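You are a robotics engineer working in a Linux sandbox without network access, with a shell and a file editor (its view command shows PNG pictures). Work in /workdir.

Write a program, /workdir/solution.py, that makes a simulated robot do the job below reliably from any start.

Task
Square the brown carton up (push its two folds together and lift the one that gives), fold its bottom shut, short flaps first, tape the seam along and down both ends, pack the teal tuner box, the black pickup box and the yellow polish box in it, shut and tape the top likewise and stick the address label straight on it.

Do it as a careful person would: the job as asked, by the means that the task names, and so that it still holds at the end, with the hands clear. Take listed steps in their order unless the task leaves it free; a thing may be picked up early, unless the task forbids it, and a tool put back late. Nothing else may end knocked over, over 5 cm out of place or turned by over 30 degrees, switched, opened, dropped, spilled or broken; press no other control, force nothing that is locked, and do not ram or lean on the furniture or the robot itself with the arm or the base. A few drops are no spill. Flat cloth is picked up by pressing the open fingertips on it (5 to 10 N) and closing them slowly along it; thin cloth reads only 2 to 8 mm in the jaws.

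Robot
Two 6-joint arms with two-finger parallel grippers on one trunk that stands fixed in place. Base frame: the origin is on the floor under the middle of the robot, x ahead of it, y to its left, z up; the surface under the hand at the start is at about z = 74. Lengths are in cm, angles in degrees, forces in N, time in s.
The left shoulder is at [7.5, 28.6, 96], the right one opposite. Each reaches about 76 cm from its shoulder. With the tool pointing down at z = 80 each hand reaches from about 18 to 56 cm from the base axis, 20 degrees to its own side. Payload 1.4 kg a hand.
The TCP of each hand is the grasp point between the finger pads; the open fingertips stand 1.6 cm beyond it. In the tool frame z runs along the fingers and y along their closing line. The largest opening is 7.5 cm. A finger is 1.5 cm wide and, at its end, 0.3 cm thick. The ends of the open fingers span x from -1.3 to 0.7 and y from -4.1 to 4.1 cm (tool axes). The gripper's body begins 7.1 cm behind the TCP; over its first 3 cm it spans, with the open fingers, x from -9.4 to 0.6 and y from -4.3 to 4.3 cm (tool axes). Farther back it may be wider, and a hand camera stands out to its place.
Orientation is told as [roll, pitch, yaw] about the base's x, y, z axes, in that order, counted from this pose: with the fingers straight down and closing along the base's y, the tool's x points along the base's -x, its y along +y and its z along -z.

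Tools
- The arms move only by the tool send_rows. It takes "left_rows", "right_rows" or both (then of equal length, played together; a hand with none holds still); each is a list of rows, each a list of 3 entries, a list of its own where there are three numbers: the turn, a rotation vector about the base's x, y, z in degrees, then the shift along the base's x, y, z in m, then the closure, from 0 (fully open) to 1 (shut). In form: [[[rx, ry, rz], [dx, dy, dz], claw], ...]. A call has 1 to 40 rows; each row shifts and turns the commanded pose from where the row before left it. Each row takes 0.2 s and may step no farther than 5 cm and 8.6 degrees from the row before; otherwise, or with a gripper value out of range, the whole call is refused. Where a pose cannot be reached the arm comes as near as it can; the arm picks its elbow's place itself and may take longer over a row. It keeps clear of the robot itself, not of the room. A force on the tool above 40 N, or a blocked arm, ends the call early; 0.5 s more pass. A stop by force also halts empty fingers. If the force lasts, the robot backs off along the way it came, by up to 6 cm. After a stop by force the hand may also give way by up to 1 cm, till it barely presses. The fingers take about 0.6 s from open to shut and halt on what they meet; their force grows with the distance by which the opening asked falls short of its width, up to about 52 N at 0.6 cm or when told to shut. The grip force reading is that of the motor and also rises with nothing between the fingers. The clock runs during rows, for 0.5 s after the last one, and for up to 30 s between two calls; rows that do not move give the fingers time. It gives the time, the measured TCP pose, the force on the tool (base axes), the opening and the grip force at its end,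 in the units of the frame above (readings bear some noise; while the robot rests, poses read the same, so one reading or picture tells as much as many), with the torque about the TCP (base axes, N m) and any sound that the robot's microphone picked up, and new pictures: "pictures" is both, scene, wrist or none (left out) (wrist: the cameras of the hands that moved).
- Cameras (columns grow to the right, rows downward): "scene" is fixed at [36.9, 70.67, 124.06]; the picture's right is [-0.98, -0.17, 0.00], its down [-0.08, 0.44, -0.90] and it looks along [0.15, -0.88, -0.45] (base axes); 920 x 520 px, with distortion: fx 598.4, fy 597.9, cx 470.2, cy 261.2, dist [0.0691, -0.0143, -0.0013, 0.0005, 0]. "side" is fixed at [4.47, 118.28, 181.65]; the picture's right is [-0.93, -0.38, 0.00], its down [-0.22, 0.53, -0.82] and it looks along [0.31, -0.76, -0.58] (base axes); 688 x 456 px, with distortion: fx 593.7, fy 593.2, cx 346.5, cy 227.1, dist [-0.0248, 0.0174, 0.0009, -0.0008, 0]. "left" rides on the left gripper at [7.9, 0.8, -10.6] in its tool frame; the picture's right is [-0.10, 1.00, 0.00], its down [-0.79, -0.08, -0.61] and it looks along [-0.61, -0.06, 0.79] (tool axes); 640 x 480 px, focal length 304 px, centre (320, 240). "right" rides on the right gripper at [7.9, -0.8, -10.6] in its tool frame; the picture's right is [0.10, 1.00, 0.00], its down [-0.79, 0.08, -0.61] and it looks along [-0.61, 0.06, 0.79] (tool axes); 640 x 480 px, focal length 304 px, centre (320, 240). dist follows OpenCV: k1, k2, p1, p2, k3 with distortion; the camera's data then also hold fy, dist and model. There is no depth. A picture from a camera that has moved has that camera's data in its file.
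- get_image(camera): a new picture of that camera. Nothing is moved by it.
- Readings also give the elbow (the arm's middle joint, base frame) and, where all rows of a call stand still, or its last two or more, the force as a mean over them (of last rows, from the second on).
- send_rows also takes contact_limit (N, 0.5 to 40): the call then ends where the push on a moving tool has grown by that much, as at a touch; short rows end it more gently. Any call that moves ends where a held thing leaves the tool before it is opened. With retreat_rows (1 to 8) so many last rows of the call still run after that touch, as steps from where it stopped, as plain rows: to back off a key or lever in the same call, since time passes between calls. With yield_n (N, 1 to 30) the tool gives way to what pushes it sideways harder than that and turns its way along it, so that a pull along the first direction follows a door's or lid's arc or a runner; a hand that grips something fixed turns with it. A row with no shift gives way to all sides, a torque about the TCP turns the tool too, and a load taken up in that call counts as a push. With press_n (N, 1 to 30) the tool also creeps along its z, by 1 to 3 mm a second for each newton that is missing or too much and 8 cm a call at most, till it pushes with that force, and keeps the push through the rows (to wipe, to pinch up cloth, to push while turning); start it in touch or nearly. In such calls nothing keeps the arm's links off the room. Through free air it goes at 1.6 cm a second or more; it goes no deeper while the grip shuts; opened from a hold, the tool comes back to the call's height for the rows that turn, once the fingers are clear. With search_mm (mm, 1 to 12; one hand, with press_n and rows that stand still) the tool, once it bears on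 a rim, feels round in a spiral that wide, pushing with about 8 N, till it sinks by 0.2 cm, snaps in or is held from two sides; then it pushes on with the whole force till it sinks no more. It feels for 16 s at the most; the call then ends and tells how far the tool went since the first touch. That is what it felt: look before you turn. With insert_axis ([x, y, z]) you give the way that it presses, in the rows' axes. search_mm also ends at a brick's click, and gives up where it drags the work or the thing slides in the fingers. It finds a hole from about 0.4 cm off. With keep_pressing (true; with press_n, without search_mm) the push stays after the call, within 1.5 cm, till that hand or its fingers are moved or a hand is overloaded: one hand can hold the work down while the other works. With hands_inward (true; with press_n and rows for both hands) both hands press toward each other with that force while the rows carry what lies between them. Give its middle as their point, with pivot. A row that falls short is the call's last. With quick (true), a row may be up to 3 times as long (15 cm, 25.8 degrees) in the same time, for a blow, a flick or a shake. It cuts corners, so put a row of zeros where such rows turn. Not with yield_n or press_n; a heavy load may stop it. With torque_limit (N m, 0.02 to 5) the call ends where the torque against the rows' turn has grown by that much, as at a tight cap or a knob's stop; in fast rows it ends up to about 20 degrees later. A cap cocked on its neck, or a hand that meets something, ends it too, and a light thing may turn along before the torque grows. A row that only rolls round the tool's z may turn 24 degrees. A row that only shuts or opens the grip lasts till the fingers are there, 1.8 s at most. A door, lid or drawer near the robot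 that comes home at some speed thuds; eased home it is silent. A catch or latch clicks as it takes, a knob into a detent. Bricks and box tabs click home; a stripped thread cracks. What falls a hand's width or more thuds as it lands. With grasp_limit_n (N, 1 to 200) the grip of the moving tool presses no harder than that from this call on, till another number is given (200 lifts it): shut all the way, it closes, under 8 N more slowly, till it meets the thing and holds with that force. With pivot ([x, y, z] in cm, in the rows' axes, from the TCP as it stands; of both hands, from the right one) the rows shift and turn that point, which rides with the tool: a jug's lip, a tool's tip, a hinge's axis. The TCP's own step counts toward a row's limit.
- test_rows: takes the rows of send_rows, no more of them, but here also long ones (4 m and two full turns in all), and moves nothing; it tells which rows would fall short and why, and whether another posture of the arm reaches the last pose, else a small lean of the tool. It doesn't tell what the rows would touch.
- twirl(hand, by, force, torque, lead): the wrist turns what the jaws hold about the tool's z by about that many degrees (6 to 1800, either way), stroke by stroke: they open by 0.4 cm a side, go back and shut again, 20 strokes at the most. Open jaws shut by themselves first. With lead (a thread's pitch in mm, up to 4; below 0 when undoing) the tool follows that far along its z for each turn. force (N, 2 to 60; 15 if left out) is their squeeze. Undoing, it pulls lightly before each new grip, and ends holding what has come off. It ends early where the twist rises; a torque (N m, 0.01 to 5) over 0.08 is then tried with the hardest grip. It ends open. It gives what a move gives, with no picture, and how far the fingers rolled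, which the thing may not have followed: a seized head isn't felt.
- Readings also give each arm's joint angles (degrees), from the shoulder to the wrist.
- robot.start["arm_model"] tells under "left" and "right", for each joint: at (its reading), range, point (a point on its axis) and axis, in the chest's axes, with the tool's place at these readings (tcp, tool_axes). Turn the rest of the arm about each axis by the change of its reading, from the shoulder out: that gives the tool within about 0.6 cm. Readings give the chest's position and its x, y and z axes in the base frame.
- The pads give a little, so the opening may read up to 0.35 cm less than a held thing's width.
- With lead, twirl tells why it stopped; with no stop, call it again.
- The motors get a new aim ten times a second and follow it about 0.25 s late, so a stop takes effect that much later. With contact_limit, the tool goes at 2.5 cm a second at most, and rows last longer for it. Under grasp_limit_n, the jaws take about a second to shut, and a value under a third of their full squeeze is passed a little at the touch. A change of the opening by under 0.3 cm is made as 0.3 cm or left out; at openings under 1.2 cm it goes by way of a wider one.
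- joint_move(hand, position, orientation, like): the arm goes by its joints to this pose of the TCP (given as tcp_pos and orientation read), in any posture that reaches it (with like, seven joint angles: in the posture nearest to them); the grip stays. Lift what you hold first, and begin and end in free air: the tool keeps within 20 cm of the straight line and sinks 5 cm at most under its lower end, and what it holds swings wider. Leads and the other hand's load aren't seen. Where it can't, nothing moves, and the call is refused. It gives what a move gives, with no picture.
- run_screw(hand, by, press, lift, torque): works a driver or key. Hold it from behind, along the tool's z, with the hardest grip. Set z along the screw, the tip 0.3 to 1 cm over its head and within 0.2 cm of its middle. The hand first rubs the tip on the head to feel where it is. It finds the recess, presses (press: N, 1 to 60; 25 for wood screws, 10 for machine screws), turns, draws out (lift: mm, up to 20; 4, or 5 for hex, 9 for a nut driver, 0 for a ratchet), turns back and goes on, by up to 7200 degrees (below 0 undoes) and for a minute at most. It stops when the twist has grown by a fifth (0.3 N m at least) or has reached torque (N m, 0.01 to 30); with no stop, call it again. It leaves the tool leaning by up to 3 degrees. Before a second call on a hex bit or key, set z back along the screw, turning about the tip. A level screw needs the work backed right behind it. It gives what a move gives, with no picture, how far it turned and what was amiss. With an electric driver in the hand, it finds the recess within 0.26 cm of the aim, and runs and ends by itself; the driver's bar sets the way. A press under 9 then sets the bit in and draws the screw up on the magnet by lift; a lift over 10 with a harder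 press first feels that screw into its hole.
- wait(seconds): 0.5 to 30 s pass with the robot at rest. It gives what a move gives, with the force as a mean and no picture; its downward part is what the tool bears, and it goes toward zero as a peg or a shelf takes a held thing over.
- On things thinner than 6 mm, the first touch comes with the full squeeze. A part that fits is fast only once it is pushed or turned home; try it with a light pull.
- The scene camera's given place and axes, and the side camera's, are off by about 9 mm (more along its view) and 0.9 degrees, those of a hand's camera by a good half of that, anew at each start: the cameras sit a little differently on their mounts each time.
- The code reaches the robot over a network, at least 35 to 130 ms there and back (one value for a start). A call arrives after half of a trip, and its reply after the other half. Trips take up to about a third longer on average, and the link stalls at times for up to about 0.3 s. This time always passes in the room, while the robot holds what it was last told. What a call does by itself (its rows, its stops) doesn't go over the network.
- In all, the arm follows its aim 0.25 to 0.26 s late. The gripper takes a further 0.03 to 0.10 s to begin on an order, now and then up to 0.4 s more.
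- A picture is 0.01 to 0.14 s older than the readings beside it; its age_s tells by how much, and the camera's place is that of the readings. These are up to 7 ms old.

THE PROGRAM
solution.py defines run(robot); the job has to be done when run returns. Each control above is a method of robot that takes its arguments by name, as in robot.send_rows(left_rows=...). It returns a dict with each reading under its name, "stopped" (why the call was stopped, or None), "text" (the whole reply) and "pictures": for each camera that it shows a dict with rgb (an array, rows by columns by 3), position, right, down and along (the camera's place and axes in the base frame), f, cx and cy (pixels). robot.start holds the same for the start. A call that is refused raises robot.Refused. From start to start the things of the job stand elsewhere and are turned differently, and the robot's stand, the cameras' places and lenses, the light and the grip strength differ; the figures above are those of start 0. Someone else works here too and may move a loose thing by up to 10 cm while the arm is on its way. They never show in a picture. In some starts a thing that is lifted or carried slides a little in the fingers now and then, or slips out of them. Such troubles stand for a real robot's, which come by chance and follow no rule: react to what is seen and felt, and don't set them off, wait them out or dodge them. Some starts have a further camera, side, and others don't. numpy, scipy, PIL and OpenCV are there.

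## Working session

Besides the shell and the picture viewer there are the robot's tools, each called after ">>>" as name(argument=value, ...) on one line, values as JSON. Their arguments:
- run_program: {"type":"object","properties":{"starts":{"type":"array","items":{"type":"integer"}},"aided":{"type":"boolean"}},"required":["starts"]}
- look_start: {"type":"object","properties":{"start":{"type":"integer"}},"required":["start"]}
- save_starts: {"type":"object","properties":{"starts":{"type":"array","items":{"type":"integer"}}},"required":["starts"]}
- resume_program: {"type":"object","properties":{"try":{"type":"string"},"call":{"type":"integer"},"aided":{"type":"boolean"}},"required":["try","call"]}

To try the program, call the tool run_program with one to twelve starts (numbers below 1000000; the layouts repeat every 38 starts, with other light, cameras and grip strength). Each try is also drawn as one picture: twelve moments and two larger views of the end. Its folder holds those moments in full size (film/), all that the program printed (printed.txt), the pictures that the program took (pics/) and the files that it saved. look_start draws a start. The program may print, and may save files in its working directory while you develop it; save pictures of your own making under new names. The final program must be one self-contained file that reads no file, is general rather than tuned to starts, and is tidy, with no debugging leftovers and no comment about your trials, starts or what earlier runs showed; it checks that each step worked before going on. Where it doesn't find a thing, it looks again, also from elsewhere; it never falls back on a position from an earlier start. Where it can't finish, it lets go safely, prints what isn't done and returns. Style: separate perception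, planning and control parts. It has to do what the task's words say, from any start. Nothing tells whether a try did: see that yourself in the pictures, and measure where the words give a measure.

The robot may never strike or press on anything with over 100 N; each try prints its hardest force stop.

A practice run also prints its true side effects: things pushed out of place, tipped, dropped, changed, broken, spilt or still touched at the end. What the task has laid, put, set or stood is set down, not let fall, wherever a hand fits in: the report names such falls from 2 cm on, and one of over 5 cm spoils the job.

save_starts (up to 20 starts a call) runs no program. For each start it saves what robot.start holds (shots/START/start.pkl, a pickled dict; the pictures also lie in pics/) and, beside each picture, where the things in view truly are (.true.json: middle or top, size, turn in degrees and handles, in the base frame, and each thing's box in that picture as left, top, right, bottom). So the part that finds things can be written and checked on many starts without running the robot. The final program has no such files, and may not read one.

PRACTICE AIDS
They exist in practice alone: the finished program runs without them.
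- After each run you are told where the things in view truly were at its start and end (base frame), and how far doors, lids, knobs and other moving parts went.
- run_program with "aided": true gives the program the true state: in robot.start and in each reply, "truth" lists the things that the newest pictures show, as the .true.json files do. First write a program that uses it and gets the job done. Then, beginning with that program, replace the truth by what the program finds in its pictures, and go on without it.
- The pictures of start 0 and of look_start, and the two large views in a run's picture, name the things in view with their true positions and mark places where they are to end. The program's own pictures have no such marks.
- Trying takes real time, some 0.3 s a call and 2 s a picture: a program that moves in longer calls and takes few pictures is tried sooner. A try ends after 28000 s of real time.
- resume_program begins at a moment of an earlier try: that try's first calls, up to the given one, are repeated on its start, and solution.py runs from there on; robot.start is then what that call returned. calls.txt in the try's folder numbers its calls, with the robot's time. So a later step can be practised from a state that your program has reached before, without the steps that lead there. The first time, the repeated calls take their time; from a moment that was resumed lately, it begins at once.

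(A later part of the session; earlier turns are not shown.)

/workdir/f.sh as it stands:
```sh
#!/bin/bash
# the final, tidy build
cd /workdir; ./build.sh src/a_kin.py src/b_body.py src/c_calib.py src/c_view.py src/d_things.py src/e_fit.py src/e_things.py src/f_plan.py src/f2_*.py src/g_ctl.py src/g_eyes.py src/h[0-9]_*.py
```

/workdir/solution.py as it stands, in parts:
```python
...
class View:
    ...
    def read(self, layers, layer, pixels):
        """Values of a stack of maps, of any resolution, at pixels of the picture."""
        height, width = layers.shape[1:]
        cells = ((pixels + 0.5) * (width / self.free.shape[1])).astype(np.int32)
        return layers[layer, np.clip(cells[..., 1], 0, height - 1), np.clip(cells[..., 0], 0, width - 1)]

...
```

```bash
cd /workdir && for f in runs/108_*/log.txt; do echo "## $f $(grep -m1 'note.*label' $f | sed 's/.*note//') $(grep -m1 offset $f | cut -c1-32)"; sed -n '/== label/,$p' $f | grep "note\|MISHAP\|stays\|pinch\|agree" | cut -c1-110; done
```

```text
## runs/108_start101/log.txt  address label [ 58.5 -27.5] 1 err [0.  0.5] 0.7    offset [0.1 0.4 0. ] table [ 
   agree [32. 82.]
   note address label [ 57.7 -27.3] 1 err [-0.9  0.3] 0.6
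   stays False {'within': (0.9, 4)}
   agree [44. 82.]
   note address label [ 58.7 -27.4] 1 err [0.1 0.2] 0.7
   agree [33. 75.]
   note address label [ 57.8 -27.3] 0 err [-0.7  0.3] 0.4
   note address label [ 58.7 -27.4] 1 err [0.1 0.2] 0.7
   stays True {'within': (3.0, 10)}
   pinch 0.0 0.03
## runs/108_start227/log.txt  address label [ 69.2 -29.8] 8 err [-0.6 -0.2] 0.1    offset [-0.5 -0.   0. ] table
   agree [30. 73.]
   note address label [ 69.3 -29.6] 8 err [-0.   0.1] 0.1
   note address label [ 69.2 -29.8] 8 err [-0.1 -0.1] 0.1
   stays True {'within': (0.9, 4)}
   agree [43. 81.]
   note address label [ 69.4 -29.8] 8 err [ 0.1 -0.1] 0.1
   agree [20. 74.]
   note address label [ 69.6 -29.7] 8 err [ 0.3 -0.1] 0.3
   note address label [ 69.4 -29.8] 8 err [ 0.1 -0.1] 0.1
   stays True {'within': (3.0, 10)}
   pinch 0.0 0.03
## runs/108_start69/log.txt  address label [ 70.1 -37.1] -8 err [0.2 0. ] 0.9    offset [ 0.1 -0.1  0. ] table
   agree [26. 70.]
   note address label [ 70.3 -36.8] -8 err [0.3 0.3] 0.6
   note address label [ 70.1 -37.1] -8 err [0.1 0.1] 0.9
   stays True {'within': (0.9, 4)}
   agree [43. 81.]
   note address label [ 70.3 -37. ] -9 err [0.3 0.2] 0.1
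   agree [30. 64.]
   note address label [ 70.5 -37.3] -8 err [ 0.5 -0.1] 0.6
   note address label [ 70.3 -37. ] -9 err [0.3 0.2] 0.1
   stays True {'within': (3.0, 10)}
   pinch 0.0 0.04
## runs/108_start76/log.txt  address label [ 72.7 -29.4] -18 err [0.  0.5] 0.0    offset [0.  0.4 0. ] table [ 
   agree [27. 72.]
   note address label [ 73.3 -29.3] -17 err [0.6 0.2] 1.0
   note address label [ 72.7 -29.4] -18 err [0.  0.2] 0.0
   stays True {'within': (0.9, 4)}
   agree [46. 82.]
   note address label [ 72.9 -29.4] -17 err [0.2 0.1] 0.9
   agree [33. 64.]
   note address label [ 72.4 -29.3] -17 err [-0.3  0.2] 0.8
   note address label [ 72.9 -29.4] -17 err [0.2 0.1] 0.9
   stays True {'within': (3.0, 10)}
   pinch 0.0 0.02
## runs/108_start78/log.txt  address label [ 69.7 -28. ] 14 err [0.2 0.2] 0.6    offset [0.1 0.1 0. ] table [ 
   agree [24. 51.]
   note address label [ 69.7 -28.3] 12 err [ 0.1 -0.2] -0.6
   note address label [ 69.7 -28. ] 14 err [0.2 0. ] 0.6
   stays True {'within': (0.9, 4)}
   agree [34. 82.]
   note address label [ 69.9 -28.1] 13 err [ 0.3 -0. ] 0.4
   agree [23. 52.]
   note address label [ 69.5 -28.1] 13 err [-0.1 -0.1] 0.4
   note address label [ 69.9 -28.1] 13 err [ 0.3 -0. ] 0.4
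   stays True {'within': (3.0, 10)}
   pinch 0.0 0.02
## runs/108_start88/log.txt  address label [ 69.9 -43.1] 12 err [0.  0.2] -0.3    offset [-0.1  0.1  0. ] table
   agree [49. 58.]
   note address label [ 69.7 -43.3] 12 err [-0.1 -0.1] -0.5
   note address label [ 69.9 -43.1] 12 err [0.1 0.1] -0.3
   stays True {'within': (0.9, 4)}
   agree [55. 80.]
   note address label [ 69.9 -43. ] 12 err [0.1 0.2] -0.3
   agree [44. 59.]
   note address label [ 69.8 -43.3] 11 err [-0.  -0.1] -0.7
   note address label [ 69.9 -43. ] 12 err [0.1 0.2] -0.3
   stays True {'within': (3.0, 10)}
   pinch 0.0 0.03
```

```bash
cd /workdir && ./f.sh && python3 -c "import ast;ast.parse(open('solution.py').read())" && diff bak/solution107.py solution.py; cp solution.py bak/solution109.py; rm -rf bak/src109; cp -r src bak/src109; grep -c "open(\|pickle\|truth" solution.py
```

```text
2187a2188
> STAYS, STAYS_ROUGHLY = (0.9, 4), (3.0, 10)
2281,2282c2282,2283
<     def stays(self, name, *hands):
<         """Whether a thing still lies where it was, as the hands see it from where they are."""
---
>     def stays(self, name, *hands, within=STAYS):
>         """Whether a thing still lies where it was, within some cm and degrees, as the hands see it from where they are."""
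2284,2285c2285
<         shift, spin = last.gap(self.locate(name, [self.arms.look(hand) for hand in hands]))
<         if shift > 0.9 or spin > 4:
---
>         if np.greater(last.gap(self.locate(name, [self.arms.look(hand) for hand in hands])), within).any():
2993,2994c2993,2995
<         """Takes the label by its free end and draws it off. Notes how it is held, and the spot for it."""
<         arms, eyes, deeper = self.arms, self.eyes, 0.0
---
>         """Takes the label by its free end and draws it off. Notes how it is held, and the spot for it.
>         The hand sees it almost edge on, which tells its distance poorly; so a doubt is settled from above."""
>         arms, eyes, deeper, within = self.arms, self.eyes, 0.0, STAYS
2998c2999,3001
<             if not eyes.stays(LABEL, "right"):
---
>             if not eyes.stays(LABEL, "right", within=within):
>                 eyes.locate(LABEL, [eyes.look_at("right", eyes.places[LABEL].p, 28, drop=60)])
>                 deeper, within = 0.0, STAYS_ROUGHLY
0
```

>>> run_program(starts=[227,228,229,230,231,232,233,234,235,236,237])

```text
start 227: the program ran to its end; ended at 811 s after 399 calls; force stops 0; side effects: none; picture: runs/109_start227/film.png
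truly, at the start (base frame, cm): brown carton middle [54.2, 9.7, 74.2], turned -106.0 degrees; teal tuner box middle [55.5, -23.2, 76.0], turned -33.0 degrees; brown carton inside top [50.0, 10.9, 82.3], turned -106.0 degrees; black pickup box middle [39.7, -23.9, 75.7], turned -97.0 degrees; yellow polish box middle [50.5, -35.3, 75.7], turned 58.0 degrees; address label middle [69.8, -29.6, 81.5], turned -82.0 degrees; brown carton right bottom flap middle [40.7, -6.2, 74.5], turned to -0.0 degrees (shut 90.0, open 0.0); brown carton back bottom flap middle [41.2, -3.2, 75.1], turned to 0.0 degrees (shut 90.0, open 0.0); brown carton right wall middle [49.1, -8.6, 74.5], turned to 2.0 degrees (shut 90.0, open 0.0); brown carton back wall middle [50.0, -5.7, 75.1], turned to 178.0 degrees (shut 90.0, open 0.0); brown carton front bottom flap middle [45.5, 12.2, 74.2], turned to 0.0 degrees (shut 90.0, open 0.0); brown carton left bottom flap middle [46.6, 15.0, 74.8], turned to 0.0 degrees (shut 90.0, open 0.0); brown carton back top flap middle [58.8, -8.1, 75.1], turned to 0.0 degrees (shut 90.0, open 0.0); brown carton left wall middle [55.1, 12.6, 74.8], turned to 2.0 degrees (shut 90.0, open 0.0); brown carton front top flap middle [63.0, 7.3, 74.2], turned to 0.0 degrees (shut 90.0, open 0.0); brown carton left top flap middle [63.5, 10.3, 74.8], turned to 0.0 degrees (shut 90.0, open 0.0)
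truly, at the end (base frame, cm): brown carton middle [48.1, -7.5, 79.2], turned -144.0 degrees; teal tuner box middle [44.4, 4.8, 76.7], turned 33.0 degrees; brown carton inside top [43.4, -0.8, 74.8], turned -144.0 degrees; black pickup box middle [48.0, -2.9, 76.4], turned -144.0 degrees; yellow polish box middle [44.9, -3.9, 79.8], turned 37.0 degrees; address label middle [41.1, 1.8, 84.5], turned -54.0 degrees; brown carton right top flap middle [37.5, -5.0, 83.9], turned to 89.9 degrees (shut 90.0, open 0.0); brown carton right wall middle [34.2, -7.4, 79.2], turned to 89.5 degrees (shut 90.0, open 0.0); red tape gun middle [51.0, 31.8, 76.9], turned -3.0 degrees; grey bar magnet middle [42.5, 48.5, 74.4], turned -90.0 degrees; brown carton back wall middle [38.5, 5.8, 79.2], turned to 90.5 degrees (shut 90.0, open 0.0); brown carton back top flap middle [40.9, 2.5, 84.3], turned to 90.1 degrees (shut 90.0, open 0.0); brown carton front top flap middle [45.8, -4.2, 84.3], turned to 90.2 degrees (shut 90.0, open 0.0); grey bar magnet middle [47.5, 48.5, 74.4], turned -90.0 degrees; brown carton left top flap middle [49.1, 3.3, 83.9], turned to 89.9 degrees (shut 90.0, open 0.0); wound coil middle [54.0, 48.0, 74.7], turned -90.0 degrees
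truly, parts that move: brown carton right bottom flap turns from 90 (shut) to 0 (open) degrees: -0 at the start, -0 to 103.6 on the way, 89.7 at the end; brown carton back bottom flap turns from 90 (shut) to 0 (open) degrees: 0 at the start, -2.1 to 90.3 on the way, 90 at the end; brown carton right wall turns from 90 (shut) to 0 (open) degrees: 2 at the start, 2 to 135.1 on the way, 89.5 at the end; brown carton back wall turns from 90 (shut) to 0 (open) degrees: 178 at the start, 45 to 178 on the way, 90.5 at the end; brown carton front bottom flap turns from 90 (shut) to 0 (open) degrees: 0 at the start, -1.5 to 90.3 on the way, 90 at the end; brown carton left bottom flap turns from 90 (shut) to 0 (open) degrees: 0 at the start, 0 to 93.3 on the way, 89.7 at the end; brown carton back top flap turns from 90 (shut) to 0 (open) degrees: 0 at the start, -2.3 to 90.3 on the way, 90.1 at the end; brown carton left wall turns from 90 (shut) to 0 (open) degrees: 2 at the start, 2 to 135.1 on the way, 89.5 at the end
The carton is packed, taped and labelled.

start 228: the program ran to its end; ended at 821 s after 383 calls; force stops 0; side effects: none; picture: runs/109_start228/film.png
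truly, at the start (base frame, cm): brown carton middle [43.0, 9.0, 74.2], turned -83.0 degrees; teal tuner box middle [52.1, -35.2, 76.0], turned -167.0 degrees; brown carton inside top [38.6, 8.5, 82.3], turned -83.0 degrees; black pickup box middle [39.8, -26.8, 75.7], turned 102.0 degrees; yellow polish box middle [53.7, -25.2, 75.7], turned -172.0 degrees; address label middle [72.7, -29.9, 81.5], turned -108.0 degrees; brown carton left bottom flap middle [33.9, 10.9, 74.8], turned to 0.0 degrees (shut 90.0, open 0.0); brown carton front bottom flap middle [33.9, 7.9, 74.2], turned to 0.0 degrees (shut 90.0, open 0.0); brown carton left wall middle [42.6, 12.0, 74.8], turned to 2.0 degrees (shut 90.0, open 0.0); brown carton right bottom flap middle [36.7, -10.9, 74.5], turned to -0.0 degrees (shut 90.0, open 0.0); brown carton back bottom flap middle [36.0, -8.0, 75.1], turned to 0.0 degrees (shut 90.0, open 0.0); brown carton left top flap middle [51.3, 13.1, 74.8], turned to 0.0 degrees (shut 90.0, open 0.0); brown carton back wall middle [45.0, -6.8, 75.1], turned to 178.0 degrees (shut 90.0, open 0.0); brown carton front top flap middle [52.0, 10.2, 74.2], turned to 0.0 degrees (shut 90.0, open 0.0); brown carton right wall middle [45.4, -9.8, 74.5], turned to 2.0 degrees (shut 90.0, open 0.0); brown carton back top flap middle [54.1, -5.7, 75.1], turned to 0.0 degrees (shut 90.0, open 0.0)
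truly, at the end (base frame, cm): brown carton middle [48.0, -7.7, 79.2], turned -145.0 degrees; teal tuner box middle [44.5, 4.4, 76.7], turned -147.0 degrees; brown carton inside top [43.4, -1.0, 74.8], turned -145.0 degrees; black pickup box middle [49.3, -2.7, 76.4], turned 35.0 degrees; yellow polish box middle [48.5, -1.7, 79.9], turned -145.0 degrees; address label middle [40.9, 1.5, 84.5], turned -55.0 degrees; brown carton right top flap middle [37.4, -5.1, 83.9], turned to 89.9 degrees (shut 90.0, open 0.0); brown carton right wall middle [34.1, -7.4, 79.2], turned to 89.2 degrees (shut 90.0, open 0.0); grey bar magnet middle [42.5, 48.5, 74.4], turned -90.0 degrees; brown carton back wall middle [38.6, 5.6, 79.2], turned to 90.8 degrees (shut 90.0, open 0.0); brown carton back top flap middle [40.9, 2.3, 84.3], turned to 90.1 degrees (shut 90.0, open 0.0); brown carton front top flap middle [45.7, -4.4, 84.3], turned to 90.2 degrees (shut 90.0, open 0.0); grey bar magnet middle [47.5, 48.5, 74.4], turned -90.0 degrees; red tape gun middle [54.6, 32.2, 76.9], turned -2.0 degrees; brown carton left top flap middle [49.2, 3.0, 83.9], turned to 89.9 degrees (shut 90.0, open 0.0); wound coil middle [54.0, 48.0, 74.7], turned -90.0 degrees
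truly, parts that move: brown carton left bottom flap turns from 90 (shut) to 0 (open) degrees: 0 at the start, 0 to 95.6 on the way, 89.7 at the end; brown carton front bottom flap turns from 90 (shut) to 0 (open) degrees: 0 at the start, -1.5 to 90.3 on the way, 90 at the end; brown carton left wall turns from 90 (shut) to 0 (open) degrees: 2 at the start, 2 to 135.1 on the way, 89.2 at the end; brown carton right bottom flap turns from 90 (shut) to 0 (open) degrees: -0 at the start, -0.1 to 103.8 on the way, 89.9 at the end; brown carton back bottom flap turns from 90 (shut) to 0 (open) degrees: 0 at the start, -2.1 to 90.3 on the way, 90 at the end; brown carton left top flap turns from 90 (shut) to 0 (open) degrees: 0 at the start, 0 to 94.8 on the way, 89.9 at the end; brown carton back wall turns from 90 (shut) to 0 (open) degrees: 178 at the start, 45 to 178 on the way, 90.8 at the end; brown carton front top flap turns from 90 (shut) to 0 (open) degrees: 0 at the start, 0 to 90.3 on the way, 90.2 at the end
The carton is packed, taped and labelled.

start 229: the program ran to its end; ended at 807 s after 373 calls; force stops 0; side effects: none; picture: runs/109_start229/film.png
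truly, at the start (base frame, cm): brown carton middle [39.7, -1.7, 74.2], turned -67.0 degrees; teal tuner box middle [42.8, -36.3, 76.0], turned -71.0 degrees; brown carton inside top [35.6, -3.5, 82.3], turned -67.0 degrees; black pickup box middle [30.3, -32.9, 75.7], turned -91.0 degrees; yellow polish box middle [30.7, -45.0, 75.7], turned 21.0 degrees; address label middle [54.8, -39.2, 81.5], turned -70.0 degrees; brown carton left bottom flap middle [30.5, -2.4, 74.8], turned to 0.0 degrees (shut 90.0, open 0.0); brown carton front bottom flap middle [31.3, -5.3, 74.2], turned to 0.0 degrees (shut 90.0, open 0.0); brown carton left wall middle [38.6, 1.0, 74.8], turned to 2.0 degrees (shut 90.0, open 0.0); brown carton back bottom flap middle [37.5, -20.0, 75.1], turned to 0.0 degrees (shut 90.0, open 0.0); label feeder middle [57.2, -38.3, 77.7], turned -70.0 degrees; brown carton left top flap middle [46.6, 4.4, 74.8], turned to 0.0 degrees (shut 90.0, open 0.0); brown carton front top flap middle [48.2, 1.8, 74.2], turned to 0.0 degrees (shut 90.0, open 0.0); brown carton back wall middle [45.9, -16.5, 75.1], turned to 178.0 degrees (shut 90.0, open 0.0); brown carton back top flap middle [54.4, -12.9, 75.1], turned to 0.0 degrees (shut 90.0, open 0.0); red tape gun middle [42.0, 22.4, 76.9], turned 10.0 degrees
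truly, at the end (base frame, cm): brown carton middle [47.7, -7.2, 79.2], turned -143.0 degrees; teal tuner box middle [44.5, 5.1, 76.7], turned 34.0 degrees; black pickup box middle [47.7, -2.8, 76.4], turned -142.0 degrees; yellow polish box middle [47.1, -2.2, 79.9], turned 39.0 degrees; address label middle [40.7, 1.5, 84.5], turned -53.0 degrees; grey bar magnet middle [32.5, 38.5, 74.4], turned -90.0 degrees; grey bar magnet middle [37.5, 38.5, 74.4], turned -90.0 degrees; red tape gun middle [42.1, 22.5, 76.9], turned 11.0 degrees; wound coil middle [44.0, 38.0, 74.7], turned -90.0 degrees; brown carton right top flap middle [37.0, -5.1, 83.9], turned to 89.9 degrees (shut 90.0, open 0.0); brown carton right wall middle [33.8, -7.6, 79.2], turned to 89.5 degrees (shut 90.0, open 0.0); wound coil middle [50.0, 38.0, 74.7], turned -90.0 degrees; green pickup base middle [31.3, 54.5, 76.2], turned -90.0 degrees; brown carton back top flap middle [40.1, 2.5, 84.3], turned to 90.1 degrees (shut 90.0, open 0.0); brown carton back wall middle [37.7, 5.7, 79.2], turned to 90.5 degrees (shut 90.0, open 0.0); brown carton front top flap middle [45.3, -4.0, 84.3], turned to 90.2 degrees (shut 90.0, open 0.0)
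truly, parts that move: brown carton left bottom flap turns from 90 (shut) to 0 (open) degrees: 0 at the start, 0 to 92.7 on the way, 89.7 at the end; brown carton front bottom flap turns from 90 (shut) to 0 (open) degrees: 0 at the start, -1.5 to 90.3 on the way, 90 at the end; brown carton left wall turns from 90 (shut) to 0 (open) degrees: 2 at the start, 2 to 135.1 on the way, 89.5 at the end; brown carton back bottom flap turns from 90 (shut) to 0 (open) degrees: 0 at the start, -2.2 to 90.3 on the way, 90 at the end; brown carton left top flap turns from 90 (shut) to 0 (open) degrees: 0 at the start, 0 to 93.8 on the way, 89.9 at the end; brown carton front top flap turns from 90 (shut) to 0 (open) degrees: 0 at the start, -0.4 to 90.3 on the way, 90.2 at the end; brown carton back wall turns from 90 (shut) to 0 (open) degrees: 178 at the start, 45 to 178 on the way, 90.5 at the end; brown carton back top flap turns from 90 (shut) to 0 (open) degrees: 0 at the start, -2.4 to 90.3 on the way, 90.1 at the end
The carton is packed, taped and labelled.

start 230: the program ran to its end; ended at 839 s after 416 calls; force stops 0; side effects: none; picture: runs/109_start230/film.png
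truly, at the start (base frame, cm): brown carton middle [44.7, 11.1, 74.2], turned -72.0 degrees; teal tuner box middle [53.8, -23.6, 76.0], turned 1.0 degrees; brown carton inside top [40.4, 9.7, 82.3], turned -72.0 degrees; black pickup box middle [32.4, -31.9, 75.7], turned 95.0 degrees; yellow polish box middle [50.9, -33.5, 75.7], turned 101.0 degrees; address label middle [69.5, -28.2, 81.5], turned -77.0 degrees; brown carton left bottom flap middle [35.4, 11.3, 74.8], turned to 0.0 degrees (shut 90.0, open 0.0); brown carton front bottom flap middle [36.0, 8.3, 74.2], turned to 0.0 degrees (shut 90.0, open 0.0); brown carton left wall middle [43.8, 14.0, 74.8], turned to 2.0 degrees (shut 90.0, open 0.0); grey bar magnet middle [37.5, 48.5, 74.4], turned -90.0 degrees; brown carton back bottom flap middle [40.8, -6.9, 75.1], turned to 0.0 degrees (shut 90.0, open 0.0); grey bar magnet middle [42.5, 48.5, 74.4], turned -90.0 degrees; brown carton left top flap middle [52.1, 16.6, 74.8], turned to 0.0 degrees (shut 90.0, open 0.0); brown carton back wall middle [49.5, -4.2, 75.1], turned to 178.0 degrees (shut 90.0, open 0.0); red tape gun middle [52.5, 33.5, 76.9], turned 5.0 degrees; wound coil middle [49.0, 48.0, 74.7], turned -90.0 degrees
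truly, at the end (base frame, cm): brown carton middle [48.2, -6.8, 79.2], turned -145.0 degrees; teal tuner box middle [44.7, 5.4, 76.7], turned 33.0 degrees; brown carton inside top [43.6, -0.1, 74.8], turned -145.0 degrees; black pickup box middle [49.4, -1.7, 76.4], turned -145.0 degrees; yellow polish box middle [48.6, -0.7, 79.9], turned -144.0 degrees; address label middle [41.6, 2.4, 84.5], turned -57.0 degrees; brown carton right top flap middle [37.6, -4.1, 83.9], turned to 89.9 degrees (shut 90.0, open 0.0); grey bar magnet middle [37.5, 48.5, 74.4], turned -90.0 degrees; brown carton right wall middle [34.3, -6.4, 79.2], turned to 89.4 degrees (shut 90.0, open 0.0); grey bar magnet middle [42.5, 48.5, 74.4], turned -90.0 degrees; brown carton back top flap middle [41.1, 3.2, 84.3], turned to 90.1 degrees (shut 90.0, open 0.0); brown carton back wall middle [38.8, 6.6, 79.2], turned to 90.6 degrees (shut 90.0, open 0.0); red tape gun middle [52.5, 33.4, 76.9], turned 5.0 degrees; brown carton front top flap middle [45.9, -3.5, 84.3], turned to 90.2 degrees (shut 90.0, open 0.0); wound coil middle [49.0, 48.0, 74.7], turned -90.0 degrees; brown carton left top flap middle [49.4, 3.9, 83.9], turned to 89.9 degrees (shut 90.0, open 0.0)
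truly, parts that move: brown carton left bottom flap turns from 90 (shut) to 0 (open) degrees: 0 at the start, 0 to 91.9 on the way, 89.7 at the end; brown carton front bottom flap turns from 90 (shut) to 0 (open) degrees: 0 at the start, -1.5 to 90.3 on the way, 90 at the end; brown carton left wall turns from 90 (shut) to 0 (open) degrees: 2 at the start, 2 to 135.1 on the way, 89.4 at the end; brown carton back bottom flap turns from 90 (shut) to 0 (open) degrees: 0 at the start, -2.3 to 90.3 on the way, 90 at the end; brown carton left top flap turns from 90 (shut) to 0 (open) degrees: 0 at the start, 0 to 93.8 on the way, 89.9 at the end; brown carton back wall turns from 90 (shut) to 0 (open) degrees: 178 at the start, 45 to 178 on the way, 90.6 at the end; brown carton back top flap turns from 90 (shut) to 0 (open) degrees: 0 at the start, -2.8 to 90.3 on the way, 90.1 at the end; brown carton front top flap turns from 90 (shut) to 0 (open) degrees: 0 at the start, 0 to 90.3 on the way, 90.2 at the end
The carton is packed, taped and labelled.

start 231: the program ran to its end; ended at 808 s after 373 calls; force stops 0; side effects: none; picture: runs/109_start231/film.png
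truly, at the start (base frame, cm): brown carton middle [54.1, 8.7, 74.2], turned -106.0 degrees; teal tuner box middle [48.1, -24.9, 76.0], turned -80.0 degrees; brown carton inside top [49.8, 9.9, 82.3], turned -106.0 degrees; black pickup box middle [39.2, -25.2, 75.7], turned -81.0 degrees; yellow polish box middle [40.2, -35.7, 75.7], turned -173.0 degrees; address label middle [59.9, -34.5, 81.5], turned -70.0 degrees; brown carton right bottom flap middle [40.3, -7.1, 74.5], turned to -0.0 degrees (shut 90.0, open 0.0); brown carton back bottom flap middle [40.8, -4.1, 75.1], turned to 0.0 degrees (shut 90.0, open 0.0); brown carton right wall middle [48.7, -9.6, 74.5], turned to 2.0 degrees (shut 90.0, open 0.0); brown carton back wall middle [49.5, -6.7, 75.1], turned to 178.0 degrees (shut 90.0, open 0.0); brown carton front bottom flap middle [45.3, 11.3, 74.2], turned to 0.0 degrees (shut 90.0, open 0.0); brown carton left bottom flap middle [46.5, 14.0, 74.8], turned to 0.0 degrees (shut 90.0, open 0.0); brown carton right top flap middle [57.1, -12.0, 74.5], turned to -0.0 degrees (shut 90.0, open 0.0); brown carton back top flap middle [58.3, -9.3, 75.1], turned to 0.0 degrees (shut 90.0, open 0.0); label feeder middle [62.4, -33.6, 77.7], turned -70.0 degrees; brown carton left wall middle [54.9, 11.6, 74.8], turned to 2.0 degrees (shut 90.0, open 0.0)
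truly, at the end (base frame, cm): brown carton middle [48.1, -7.3, 79.2], turned -146.0 degrees; teal tuner box middle [44.8, 5.0, 76.7], turned -148.0 degrees; brown carton inside top [43.5, -0.5, 74.8], turned -146.0 degrees; black pickup box middle [48.6, -2.7, 76.4], turned -146.0 degrees; yellow polish box middle [48.5, -1.5, 79.9], turned -145.0 degrees; address label middle [41.6, 1.9, 84.5], turned -56.0 degrees; brown carton right top flap middle [37.5, -4.5, 83.9], turned to 89.9 degrees (shut 90.0, open 0.0); brown carton right wall middle [34.2, -6.9, 79.2], turned to 89.3 degrees (shut 90.0, open 0.0); grey bar magnet middle [42.5, 48.5, 74.4], turned -90.0 degrees; brown carton back wall middle [38.7, 6.1, 79.2], turned to 90.7 degrees (shut 90.0, open 0.0); brown carton back top flap middle [41.0, 2.8, 84.3], turned to 90.2 degrees (shut 90.0, open 0.0); red tape gun middle [53.6, 34.2, 76.9], turned 1.0 degrees; brown carton front top flap middle [45.8, -3.9, 84.3], turned to 90.2 degrees (shut 90.0, open 0.0); grey bar magnet middle [47.5, 48.5, 74.4], turned -90.0 degrees; brown carton left top flap middle [49.3, 3.4, 83.9], turned to 89.9 degrees (shut 90.0, open 0.0); wound coil middle [54.0, 48.0, 74.7], turned -90.0 degrees
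truly, parts that move: brown carton right bottom flap turns from 90 (shut) to 0 (open) degrees: -0 at the start, -0.3 to 101.9 on the way, 89.7 at the end; brown carton back bottom flap turns from 90 (shut) to 0 (open) degrees: 0 at the start, -2.1 to 90.3 on the way, 90 at the end; brown carton right wall turns from 90 (shut) to 0 (open) degrees: 2 at the start, 2 to 135.1 on the way, 89.3 at the end; brown carton back wall turns from 90 (shut) to 0 (open) degrees: 178 at the start, 45 to 178 on the way, 90.7 at the end; brown carton front bottom flap turns from 90 (shut) to 0 (open) degrees: 0 at the start, -1.4 to 90.3 on the way, 90 at the end; brown carton left bottom flap turns from 90 (shut) to 0 (open) degrees: 0 at the start, 0 to 93.7 on the way, 89.7 at the end; brown carton right top flap turns from 90 (shut) to 0 (open) degrees: -0 at the start, -1.5 to 98.6 on the way, 89.9 at the end; brown carton back top flap turns from 90 (shut) to 0 (open) degrees: 0 at the start, -2.7 to 90.3 on the way, 90.2 at the end
The carton is packed, taped and labelled.

start 232: the program ran to its end; ended at 805 s after 387 calls; force stops 1, the hardest at 40 N; side effects: none; picture: runs/109_start232/film.png
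truly, at the start (base frame, cm): brown carton middle [52.5, 2.0, 74.2], turned -107.0 degrees; teal tuner box middle [44.4, -28.5, 76.0], turned 5.0 degrees; brown carton inside top [48.2, 3.3, 82.3], turned -107.0 degrees; black pickup box middle [34.1, -28.5, 75.7], turned -87.0 degrees; yellow polish box middle [50.8, -39.8, 75.7], turned -103.0 degrees; address label middle [63.6, -35.1, 81.5], turned -68.0 degrees; brown carton front bottom flap middle [43.8, 4.6, 74.2], turned to 0.0 degrees (shut 90.0, open 0.0); brown carton left bottom flap middle [45.0, 7.4, 74.8], turned to 0.0 degrees (shut 90.0, open 0.0); brown carton back bottom flap middle [39.1, -10.6, 75.1], turned to 0.0 degrees (shut 90.0, open 0.0); brown carton right bottom flap middle [38.6, -13.6, 74.5], turned to -0.0 degrees (shut 90.0, open 0.0); brown carton right wall middle [46.9, -16.2, 74.5], turned to 2.0 degrees (shut 90.0, open 0.0); brown carton back wall middle [47.8, -13.3, 75.1], turned to 178.0 degrees (shut 90.0, open 0.0); brown carton left wall middle [53.4, 4.8, 74.8], turned to 2.0 degrees (shut 90.0, open 0.0); brown carton right top flap middle [55.3, -18.8, 74.5], turned to -0.0 degrees (shut 90.0, open 0.0); brown carton back top flap middle [56.5, -16.0, 75.1], turned to 0.0 degrees (shut 90.0, open 0.0); red tape gun middle [47.5, 28.0, 76.9], turned -1.0 degrees
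truly, at the end (base frame, cm): brown carton middle [48.0, -7.2, 79.2], turned -144.0 degrees; teal tuner box middle [44.1, 5.1, 76.7], turned 34.0 degrees; brown carton inside top [43.2, -0.5, 74.8], turned -144.0 degrees; yellow polish box middle [48.0, -1.4, 80.0], turned 37.0 degrees; address label middle [41.1, 2.4, 84.5], turned -53.0 degrees; grey bar magnet middle [37.5, 43.5, 74.4], turned -90.0 degrees; grey bar magnet middle [42.5, 43.5, 74.4], turned -90.0 degrees; red tape gun middle [47.5, 28.0, 76.9], turned 0.0 degrees; brown carton right top flap middle [37.3, -4.7, 83.9], turned to 89.9 degrees (shut 90.0, open 0.0); brown carton right wall middle [34.0, -7.1, 79.2], turned to 89.3 degrees (shut 90.0, open 0.0); wound coil middle [49.0, 43.0, 74.7], turned -90.0 degrees; brown carton back wall middle [38.2, 6.0, 79.2], turned to 90.7 degrees (shut 90.0, open 0.0); brown carton back top flap middle [40.6, 2.7, 84.3], turned to 90.1 degrees (shut 90.0, open 0.0); brown carton front top flap middle [45.6, -3.9, 84.3], turned to 90.2 degrees (shut 90.0, open 0.0); wound coil middle [55.0, 43.0, 74.7], turned -90.0 degrees; brown carton left top flap middle [48.9, 3.6, 83.9], turned to 89.9 degrees (shut 90.0, open 0.0)
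truly, parts that move: brown carton front bottom flap turns from 90 (shut) to 0 (open) degrees: 0 at the start, -1.5 to 90.3 on the way, 90 at the end; brown carton left bottom flap turns from 90 (shut) to 0 (open) degrees: 0 at the start, 0 to 93.9 on the way, 89.7 at the end; brown carton back bottom flap turns from 90 (shut) to 0 (open) degrees: 0 at the start, -2.2 to 90.3 on the way, 90 at the end; brown carton right bottom flap turns from 90 (shut) to 0 (open) degrees: -0 at the start, -0 to 100.2 on the way, 89.7 at the end; brown carton right wall turns from 90 (shut) to 0 (open) degrees: 2 at the start, 2 to 135.1 on the way, 89.3 at the end; brown carton back wall turns from 90 (shut) to 0 (open) degrees: 178 at the start, 45 to 178 on the way, 90.7 at the end; brown carton left wall turns from 90 (shut) to 0 (open) degrees: 2 at the start, 2 to 135.1 on the way, 89.3 at the end; brown carton right top flap turns from 90 (shut) to 0 (open) degrees: -0 at the start, -1.5 to 100.4 on the way, 89.9 at the end
The carton is packed, taped and labelled.

start 233: the program ran to its end; ended at 917 s after 434 calls; force stops 0; side effects: none; picture: runs/109_start233/film.png
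truly, at the start (base frame, cm): brown carton middle [39.5, 6.4, 74.2], turned -96.0 degrees; teal tuner box middle [51.8, -32.3, 76.0], turned 102.0 degrees; brown carton inside top [35.1, 6.9, 82.3], turned -96.0 degrees; black pickup box middle [36.3, -28.4, 75.7], turned -53.0 degrees; yellow polish box middle [36.8, -40.1, 75.7], turned -12.0 degrees; address label middle [61.2, -36.8, 81.5], turned -90.0 degrees; brown carton back bottom flap middle [28.8, -8.5, 75.1], turned to 0.0 degrees (shut 90.0, open 0.0); brown carton front bottom flap middle [30.4, 7.4, 74.2], turned to 0.0 degrees (shut 90.0, open 0.0); brown carton left bottom flap middle [31.1, 10.3, 74.8], turned to 0.0 degrees (shut 90.0, open 0.0); brown carton right bottom flap middle [28.9, -11.6, 74.5], turned to -0.0 degrees (shut 90.0, open 0.0); brown carton back wall middle [37.9, -9.5, 75.1], turned to 178.0 degrees (shut 90.0, open 0.0); brown carton left wall middle [39.8, 9.4, 74.8], turned to 2.0 degrees (shut 90.0, open 0.0); brown carton right wall middle [37.6, -12.5, 74.5], turned to 2.0 degrees (shut 90.0, open 0.0); brown carton back top flap middle [47.0, -10.4, 75.1], turned to 0.0 degrees (shut 90.0, open 0.0); brown carton front top flap middle [48.6, 5.5, 74.2], turned to 0.0 degrees (shut 90.0, open 0.0); brown carton left top flap middle [48.5, 8.5, 74.8], turned to 0.0 degrees (shut 90.0, open 0.0)
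truly, at the end (base frame, cm): brown carton middle [47.9, -8.0, 79.2], turned -144.0 degrees; teal tuner box middle [41.9, 2.2, 76.7], turned 35.0 degrees; brown carton inside top [43.0, -1.4, 74.8], turned -144.0 degrees; black pickup box middle [48.1, -3.5, 76.4], turned 35.0 degrees; yellow polish box middle [47.9, -2.0, 79.9], turned 36.0 degrees; address label middle [40.8, 0.9, 84.5], turned -55.0 degrees; red tape gun middle [42.4, 28.6, 76.9], turned -3.0 degrees; grey bar magnet middle [32.5, 43.5, 74.4], turned -90.0 degrees; grey bar magnet middle [37.5, 43.5, 74.4], turned -90.0 degrees; brown carton right top flap middle [37.2, -5.7, 83.9], turned to 89.9 degrees (shut 90.0, open 0.0); wound coil middle [44.0, 43.0, 74.7], turned -90.0 degrees; brown carton right wall middle [33.9, -8.1, 79.2], turned to 89.1 degrees (shut 90.0, open 0.0); wound coil middle [50.0, 43.0, 74.7], turned -90.0 degrees; brown carton back top flap middle [40.4, 1.8, 84.3], turned to 90.1 degrees (shut 90.0, open 0.0); brown carton back wall middle [38.0, 5.0, 79.2], turned to 90.9 degrees (shut 90.0, open 0.0); brown carton front top flap middle [45.5, -4.7, 84.3], turned to 90.2 degrees (shut 90.0, open 0.0)
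truly, parts that move: brown carton back bottom flap turns from 90 (shut) to 0 (open) degrees: 0 at the start, -2.2 to 90.3 on the way, 90 at the end; brown carton front bottom flap turns from 90 (shut) to 0 (open) degrees: 0 at the start, -1.4 to 90.3 on the way, 90 at the end; brown carton left bottom flap turns from 90 (shut) to 0 (open) degrees: 0 at the start, 0 to 96.5 on the way, 89.7 at the end; brown carton right bottom flap turns from 90 (shut) to 0 (open) degrees: -0 at the start, -0 to 99.3 on the way, 89.9 at the end; brown carton back wall turns from 90 (shut) to 0 (open) degrees: 178 at the start, 45 to 178 on the way, 90.9 at the end; brown carton left wall turns from 90 (shut) to 0 (open) degrees: 2 at the start, 2 to 135.1 on the way, 89.1 at the end; brown carton right wall turns from 90 (shut) to 0 (open) degrees: 2 at the start, 2 to 135.1 on the way, 89.1 at the end; brown carton back top flap turns from 90 (shut) to 0 (open) degrees: 0 at the start, -2 to 90.3 on the way, 90.1 at the end
The carton is packed, taped and labelled.

start 234: the program ran to its end; ended at 789 s after 377 calls; force stops 0; side effects: none; picture: runs/109_start234/film.png
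truly, at the start (base frame, cm): brown carton middle [45.8, 9.6, 74.2], turned -83.0 degrees; teal tuner box middle [44.3, -23.6, 76.0], turned -79.0 degrees; brown carton inside top [41.3, 9.0, 82.3], turned -83.0 degrees; black pickup box middle [35.3, -26.2, 75.7], turned 91.0 degrees; yellow polish box middle [56.2, -25.9, 75.7], turned 113.0 degrees; address label middle [69.1, -29.3, 81.5], turned -78.0 degrees; brown carton left bottom flap middle [36.7, 11.5, 74.8], turned to 0.0 degrees (shut 90.0, open 0.0); brown carton front bottom flap middle [36.7, 8.5, 74.2], turned to 0.0 degrees (shut 90.0, open 0.0); brown carton left wall middle [45.4, 12.5, 74.8], turned to 2.0 degrees (shut 90.0, open 0.0); brown carton back bottom flap middle [38.5, -7.4, 75.1], turned to 0.0 degrees (shut 90.0, open 0.0); brown carton back wall middle [47.6, -6.3, 75.1], turned to 178.0 degrees (shut 90.0, open 0.0); brown carton left top flap middle [54.1, 13.5, 74.8], turned to 0.0 degrees (shut 90.0, open 0.0); brown carton front top flap middle [54.8, 10.6, 74.2], turned to 0.0 degrees (shut 90.0, open 0.0); brown carton back top flap middle [56.7, -5.3, 75.1], turned to 0.0 degrees (shut 90.0, open 0.0); red tape gun middle [49.6, 30.9, 76.9], turned 2.0 degrees; label feeder middle [71.6, -28.8, 77.7], turned -78.0 degrees
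truly, at the end (base frame, cm): brown carton middle [48.1, -7.5, 79.2], turned -144.0 degrees; teal tuner box middle [44.2, 4.5, 76.7], turned -146.0 degrees; brown carton inside top [43.2, -0.9, 74.8], turned -144.0 degrees; black pickup box middle [48.1, -2.8, 76.4], turned 37.0 degrees; yellow polish box middle [48.4, -1.4, 79.9], turned -142.0 degrees; address label middle [41.0, 1.8, 84.5], turned -54.0 degrees; brown carton right top flap middle [37.4, -5.2, 83.9], turned to 89.9 degrees (shut 90.0, open 0.0); grey bar magnet middle [37.5, 48.5, 74.4], turned -90.0 degrees; red tape gun middle [49.5, 31.0, 76.9], turned 2.0 degrees; brown carton right wall middle [34.2, -7.6, 79.2], turned to 89.3 degrees (shut 90.0, open 0.0); grey bar magnet middle [42.5, 48.5, 74.4], turned -90.0 degrees; brown carton back wall middle [38.3, 5.6, 79.2], turned to 90.7 degrees (shut 90.0, open 0.0); brown carton back top flap middle [40.7, 2.3, 84.3], turned to 90.2 degrees (shut 90.0, open 0.0); brown carton front top flap middle [45.7, -4.2, 84.3], turned to 90.2 degrees (shut 90.0, open 0.0); wound coil middle [49.0, 48.0, 74.7], turned -90.0 degrees; brown carton left top flap middle [48.9, 3.2, 83.9], turned to 89.9 degrees (shut 90.0, open 0.0)
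truly, parts that move: brown carton left bottom flap turns from 90 (shut) to 0 (open) degrees: 0 at the start, 0 to 95.2 on the way, 89.7 at the end; brown carton front bottom flap turns from 90 (shut) to 0 (open) degrees: 0 at the start, -1.5 to 90.3 on the way, 90 at the end; brown carton left wall turns from 90 (shut) to 0 (open) degrees: 2 at the start, 2 to 135.1 on the way, 89.3 at the end; brown carton back bottom flap turns from 90 (shut) to 0 (open) degrees: 0 at the start, -2.2 to 90.3 on the way, 90 at the end; brown carton back wall turns from 90 (shut) to 0 (open) degrees: 178 at the start, 45 to 178 on the way, 90.7 at the end; brown carton left top flap turns from 90 (shut) to 0 (open) degrees: 0 at the start, 0 to 95.4 on the way, 89.9 at the end; brown carton front top flap turns from 90 (shut) to 0 (open) degrees: 0 at the start, 0 to 90.3 on the way, 90.2 at the end; brown carton back top flap turns from 90 (shut) to 0 (open) degrees: 0 at the start, -2.8 to 90.3 on the way, 90.2 at the end
The carton is packed, taped and labelled.

start 235: the program ran to its end; ended at 835 s after 421 calls; force stops 0; side effects: none; picture: runs/109_start235/film.png
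truly, at the start (base frame, cm): brown carton middle [46.5, 0.5, 74.2], turned -90.0 degrees; teal tuner box middle [48.5, -44.8, 76.0], turned -158.0 degrees; brown carton inside top [42.0, 0.5, 82.3], turned -90.0 degrees; black pickup box middle [34.5, -37.0, 75.7], turned -90.0 degrees; yellow polish box middle [51.9, -32.3, 75.7], turned 82.0 degrees; address label middle [63.5, -38.0, 81.5], turned -90.0 degrees; brown carton front bottom flap middle [37.4, 0.5, 74.2], turned to 0.0 degrees (shut 90.0, open 0.0); brown carton left bottom flap middle [37.8, 3.5, 74.8], turned to 0.0 degrees (shut 90.0, open 0.0); brown carton right bottom flap middle [37.8, -18.5, 74.5], turned to -0.0 degrees (shut 90.0, open 0.0); brown carton back bottom flap middle [37.4, -15.5, 75.1], turned to 0.0 degrees (shut 90.0, open 0.0); brown carton left wall middle [46.5, 3.5, 74.8], turned to 2.0 degrees (shut 90.0, open 0.0); brown carton right wall middle [46.5, -18.5, 74.5], turned to 2.0 degrees (shut 90.0, open 0.0); brown carton back wall middle [46.5, -15.5, 75.1], turned to 178.0 degrees (shut 90.0, open 0.0); brown carton right top flap middle [55.2, -18.5, 74.5], turned to -0.0 degrees (shut 90.0, open 0.0); brown carton back top flap middle [55.6, -15.5, 75.1], turned to 0.0 degrees (shut 90.0, open 0.0); brown carton left top flap middle [55.2, 3.5, 74.8], turned to 0.0 degrees (shut 90.0, open 0.0)
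truly, at the end (base frame, cm): brown carton middle [48.0, -7.9, 79.2], turned -144.0 degrees; teal tuner box middle [44.4, 4.3, 76.7], turned -146.0 degrees; brown carton inside top [43.2, -1.3, 74.8], turned -144.0 degrees; black pickup box middle [47.9, -3.5, 76.4], turned -143.0 degrees; yellow polish box middle [47.8, -2.4, 80.0], turned 38.0 degrees; address label middle [41.3, 1.4, 84.5], turned -54.0 degrees; grey bar magnet middle [37.5, 38.5, 74.4], turned -90.0 degrees; grey bar magnet middle [42.5, 38.5, 74.4], turned -90.0 degrees; brown carton right top flap middle [37.4, -5.6, 83.9], turned to 89.9 degrees (shut 90.0, open 0.0); brown carton right wall middle [34.1, -8.0, 79.2], turned to 89.6 degrees (shut 90.0, open 0.0); wound coil middle [49.0, 38.0, 74.7], turned -90.0 degrees; red tape gun middle [48.6, 22.1, 76.9], turned 5.0 degrees; brown carton back wall middle [38.2, 5.2, 79.2], turned to 90.4 degrees (shut 90.0, open 0.0); brown carton back top flap middle [40.6, 1.9, 84.3], turned to 90.2 degrees (shut 90.0, open 0.0); brown carton front top flap middle [45.6, -4.7, 84.3], turned to 90.2 degrees (shut 90.0, open 0.0); wound coil middle [55.0, 38.0, 74.7], turned -90.0 degrees
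truly, parts that move: brown carton front bottom flap turns from 90 (shut) to 0 (open) degrees: 0 at the start, -1.4 to 90.3 on the way, 90 at the end; brown carton left bottom flap turns from 90 (shut) to 0 (open) degrees: 0 at the start, 0 to 94.8 on the way, 89.7 at the end; brown carton right bottom flap turns from 90 (shut) to 0 (open) degrees: -0 at the start, -0.2 to 102.1 on the way, 89.9 at the end; brown carton back bottom flap turns from 90 (shut) to 0 (open) degrees: 0 at the start, -2.1 to 90.3 on the way, 90 at the end; brown carton left wall turns from 90 (shut) to 0 (open) degrees: 2 at the start, 2 to 135.1 on the way, 89.6 at the end; brown carton right wall turns from 90 (shut) to 0 (open) degrees: 2 at the start, 2 to 135.1 on the way, 89.6 at the end; brown carton back wall turns from 90 (shut) to 0 (open) degrees: 178 at the start, 45 to 178 on the way, 90.4 at the end; brown carton right top flap turns from 90 (shut) to 0 (open) degrees: -0 at the start, -1.5 to 98 on the way, 89.9 at the end
The carton is packed, taped and labelled.

start 236: the program ran to its end; ended at 825 s after 390 calls; force stops 0; side effects: none; picture: runs/109_start236/film.png
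truly, at the start (base frame, cm): brown carton middle [49.7, -3.9, 74.2], turned -108.0 degrees; teal tuner box middle [37.9, -33.4, 76.0], turned -3.0 degrees; brown carton inside top [45.5, -2.6, 82.3], turned -108.0 degrees; black pickup box middle [27.1, -44.4, 75.7], turned 103.0 degrees; yellow polish box middle [38.7, -45.1, 75.7], turned 85.0 degrees; address label middle [58.9, -41.1, 81.5], turned -77.0 degrees; brown carton right bottom flap middle [35.5, -19.3, 74.5], turned to -0.0 degrees (shut 90.0, open 0.0); brown carton front bottom flap middle [41.1, -1.1, 74.2], turned to 0.0 degrees (shut 90.0, open 0.0); brown carton back bottom flap middle [36.1, -16.3, 75.1], turned to 0.0 degrees (shut 90.0, open 0.0); brown carton left bottom flap middle [42.4, 1.6, 74.8], turned to 0.0 degrees (shut 90.0, open 0.0); brown carton right wall middle [43.8, -22.0, 74.5], turned to 2.0 degrees (shut 90.0, open 0.0); brown carton back wall middle [44.8, -19.1, 75.1], turned to 178.0 degrees (shut 90.0, open 0.0); brown carton back top flap middle [53.5, -22.0, 75.1], turned to 0.0 degrees (shut 90.0, open 0.0); brown carton left wall middle [50.7, -1.1, 74.8], turned to 2.0 degrees (shut 90.0, open 0.0); red tape gun middle [44.4, 21.1, 76.9], turned 3.0 degrees; label feeder middle [61.4, -40.5, 77.7], turned -77.0 degrees
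truly, at the end (base frame, cm): brown carton middle [46.5, -5.8, 79.2], turned -140.0 degrees; teal tuner box middle [41.8, 6.6, 76.7], turned 38.0 degrees; brown carton inside top [41.3, 0.5, 74.8], turned -140.0 degrees; black pickup box middle [45.8, -1.0, 76.4], turned -139.0 degrees; yellow polish box middle [45.8, 0.3, 80.0], turned -139.0 degrees; address label middle [38.5, 2.7, 84.5], turned -50.0 degrees; grey bar magnet middle [32.5, 38.5, 74.4], turned -90.0 degrees; grey bar magnet middle [37.5, 38.5, 74.4], turned -90.0 degrees; wound coil middle [44.0, 38.0, 74.7], turned -90.0 degrees; red tape gun middle [44.4, 21.0, 76.9], turned 3.0 degrees; brown carton right top flap middle [35.7, -4.1, 83.9], turned to 89.9 degrees (shut 90.0, open 0.0); brown carton right wall middle [32.6, -6.7, 79.2], turned to 89.1 degrees (shut 90.0, open 0.0); brown carton back top flap middle [38.5, 3.5, 84.3], turned to 90.1 degrees (shut 90.0, open 0.0); wound coil middle [50.0, 38.0, 74.7], turned -90.0 degrees; brown carton back wall middle [35.9, 6.7, 79.2], turned to 90.9 degrees (shut 90.0, open 0.0); brown carton front top flap middle [43.9, -2.7, 84.3], turned to 90.2 degrees (shut 90.0, open 0.0)
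truly, parts that move: brown carton right bottom flap turns from 90 (shut) to 0 (open) degrees: -0 at the start, -0 to 105.7 on the way, 89.7 at the end; brown carton front bottom flap turns from 90 (shut) to 0 (open) degrees: 0 at the start, -1.5 to 90.3 on the way, 90 at the end; brown carton back bottom flap turns from 90 (shut) to 0 (open) degrees: 0 at the start, -2.2 to 90.3 on the way, 90 at the end; brown carton left bottom flap turns from 90 (shut) to 0 (open) degrees: 0 at the start, 0 to 94.9 on the way, 89.7 at the end; brown carton right wall turns from 90 (shut) to 0 (open) degrees: 2 at the start, 2 to 135.1 on the way, 89.1 at the end; brown carton back wall turns from 90 (shut) to 0 (open) degrees: 178 at the start, 45 to 178 on the way, 90.9 at the end; brown carton back top flap turns from 90 (shut) to 0 (open) degrees: 0 at the start, -3.3 to 90.3 on the way, 90.1 at the end; brown carton left wall turns from 90 (shut) to 0 (open) degrees: 2 at the start, 2 to 135.1 on the way, 89.1 at the end
The carton is packed, taped and labelled.

start 237: the program ran to its end; ended at 936 s after 442 calls; force stops 0; side effects: none; picture: runs/109_start237/film.png
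truly, at the start (base frame, cm): brown carton middle [40.3, -1.3, 74.2], turned -98.0 degrees; teal tuner box middle [37.2, -44.7, 76.0], turned -99.0 degrees; brown carton inside top [35.9, -0.8, 82.3], turned -98.0 degrees; black pickup box middle [27.2, -35.0, 75.7], turned -87.0 degrees; yellow polish box middle [52.9, -37.2, 75.7], turned -84.0 degrees; address label middle [60.6, -37.1, 81.5], turned -86.0 degrees; brown carton left bottom flap middle [32.0, 2.8, 74.8], turned to 0.0 degrees (shut 90.0, open 0.0); brown carton front bottom flap middle [31.2, -0.1, 74.2], turned to 0.0 degrees (shut 90.0, open 0.0); brown carton left wall middle [40.7, 1.6, 74.8], turned to 2.0 degrees (shut 90.0, open 0.0); brown carton back bottom flap middle [29.1, -16.0, 75.1], turned to 0.0 degrees (shut 90.0, open 0.0); brown carton right bottom flap middle [29.1, -19.0, 74.5], turned to -0.0 degrees (shut 90.0, open 0.0); brown carton back wall middle [38.2, -17.2, 75.1], turned to 178.0 degrees (shut 90.0, open 0.0); brown carton right wall middle [37.8, -20.2, 74.5], turned to 2.0 degrees (shut 90.0, open 0.0); brown carton left top flap middle [49.4, 0.5, 74.8], turned to 0.0 degrees (shut 90.0, open 0.0); brown carton front top flap middle [49.3, -2.6, 74.2], turned to 0.0 degrees (shut 90.0, open 0.0); brown carton right top flap middle [46.4, -21.3, 74.5], turned to -0.0 degrees (shut 90.0, open 0.0)
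truly, at the end (base frame, cm): brown carton middle [47.9, -7.5, 79.2], turned -143.0 degrees; teal tuner box middle [44.0, 4.8, 76.7], turned 33.0 degrees; brown carton inside top [43.1, -0.9, 74.8], turned -143.0 degrees; black pickup box middle [48.0, -2.9, 76.4], turned 37.0 degrees; yellow polish box middle [48.2, -1.4, 79.9], turned 37.0 degrees; address label middle [40.8, 1.3, 84.5], turned -54.0 degrees; grey bar magnet middle [32.5, 38.5, 74.4], turned -90.0 degrees; grey bar magnet middle [37.5, 38.5, 74.4], turned -90.0 degrees; red tape gun middle [43.9, 22.6, 76.9], turned 7.0 degrees; wound coil middle [44.0, 38.0, 74.7], turned -90.0 degrees; brown carton right top flap middle [37.2, -5.1, 83.9], turned to 89.9 degrees (shut 90.0, open 0.0); brown carton right wall middle [34.0, -7.6, 79.2], turned to 89.2 degrees (shut 90.0, open 0.0); wound coil middle [50.0, 38.0, 74.7], turned -90.0 degrees; green pickup base middle [31.3, 54.5, 76.2], turned -90.0 degrees; brown carton back wall middle [38.0, 5.6, 79.2], turned to 90.8 degrees (shut 90.0, open 0.0); brown carton back top flap middle [40.4, 2.3, 84.3], turned to 90.2 degrees (shut 90.0, open 0.0)
truly, parts that move: brown carton left bottom flap turns from 90 (shut) to 0 (open) degrees: 0 at the start, 0 to 93.8 on the way, 89.7 at the end; brown carton front bottom flap turns from 90 (shut) to 0 (open) degrees: 0 at the start, -1.4 to 90.3 on the way, 90 at the end; brown carton left wall turns from 90 (shut) to 0 (open) degrees: 2 at the start, 2 to 135.1 on the way, 89.2 at the end; brown carton back bottom flap turns from 90 (shut) to 0 (open) degrees: 0 at the start, -2.1 to 90.3 on the way, 90 at the end; brown carton right bottom flap turns from 90 (shut) to 0 (open) degrees: -0 at the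 start, -0 to 101.8 on the way, 89.8 at the end; brown carton back wall turns from 90 (shut) to 0 (open) degrees: 178 at the start, 45 to 178 on the way, 90.8 at the end; brown carton right wall turns from 90 (shut) to 0 (open) degrees: 2 at the start, 2 to 135.1 on the way, 89.2 at the end; brown carton left top flap turns from 90 (shut) to 0 (open) degrees: 0 at the start, 0 to 93.9 on the way, 89.9 at the end
The carton is packed, taped and labelled.
```

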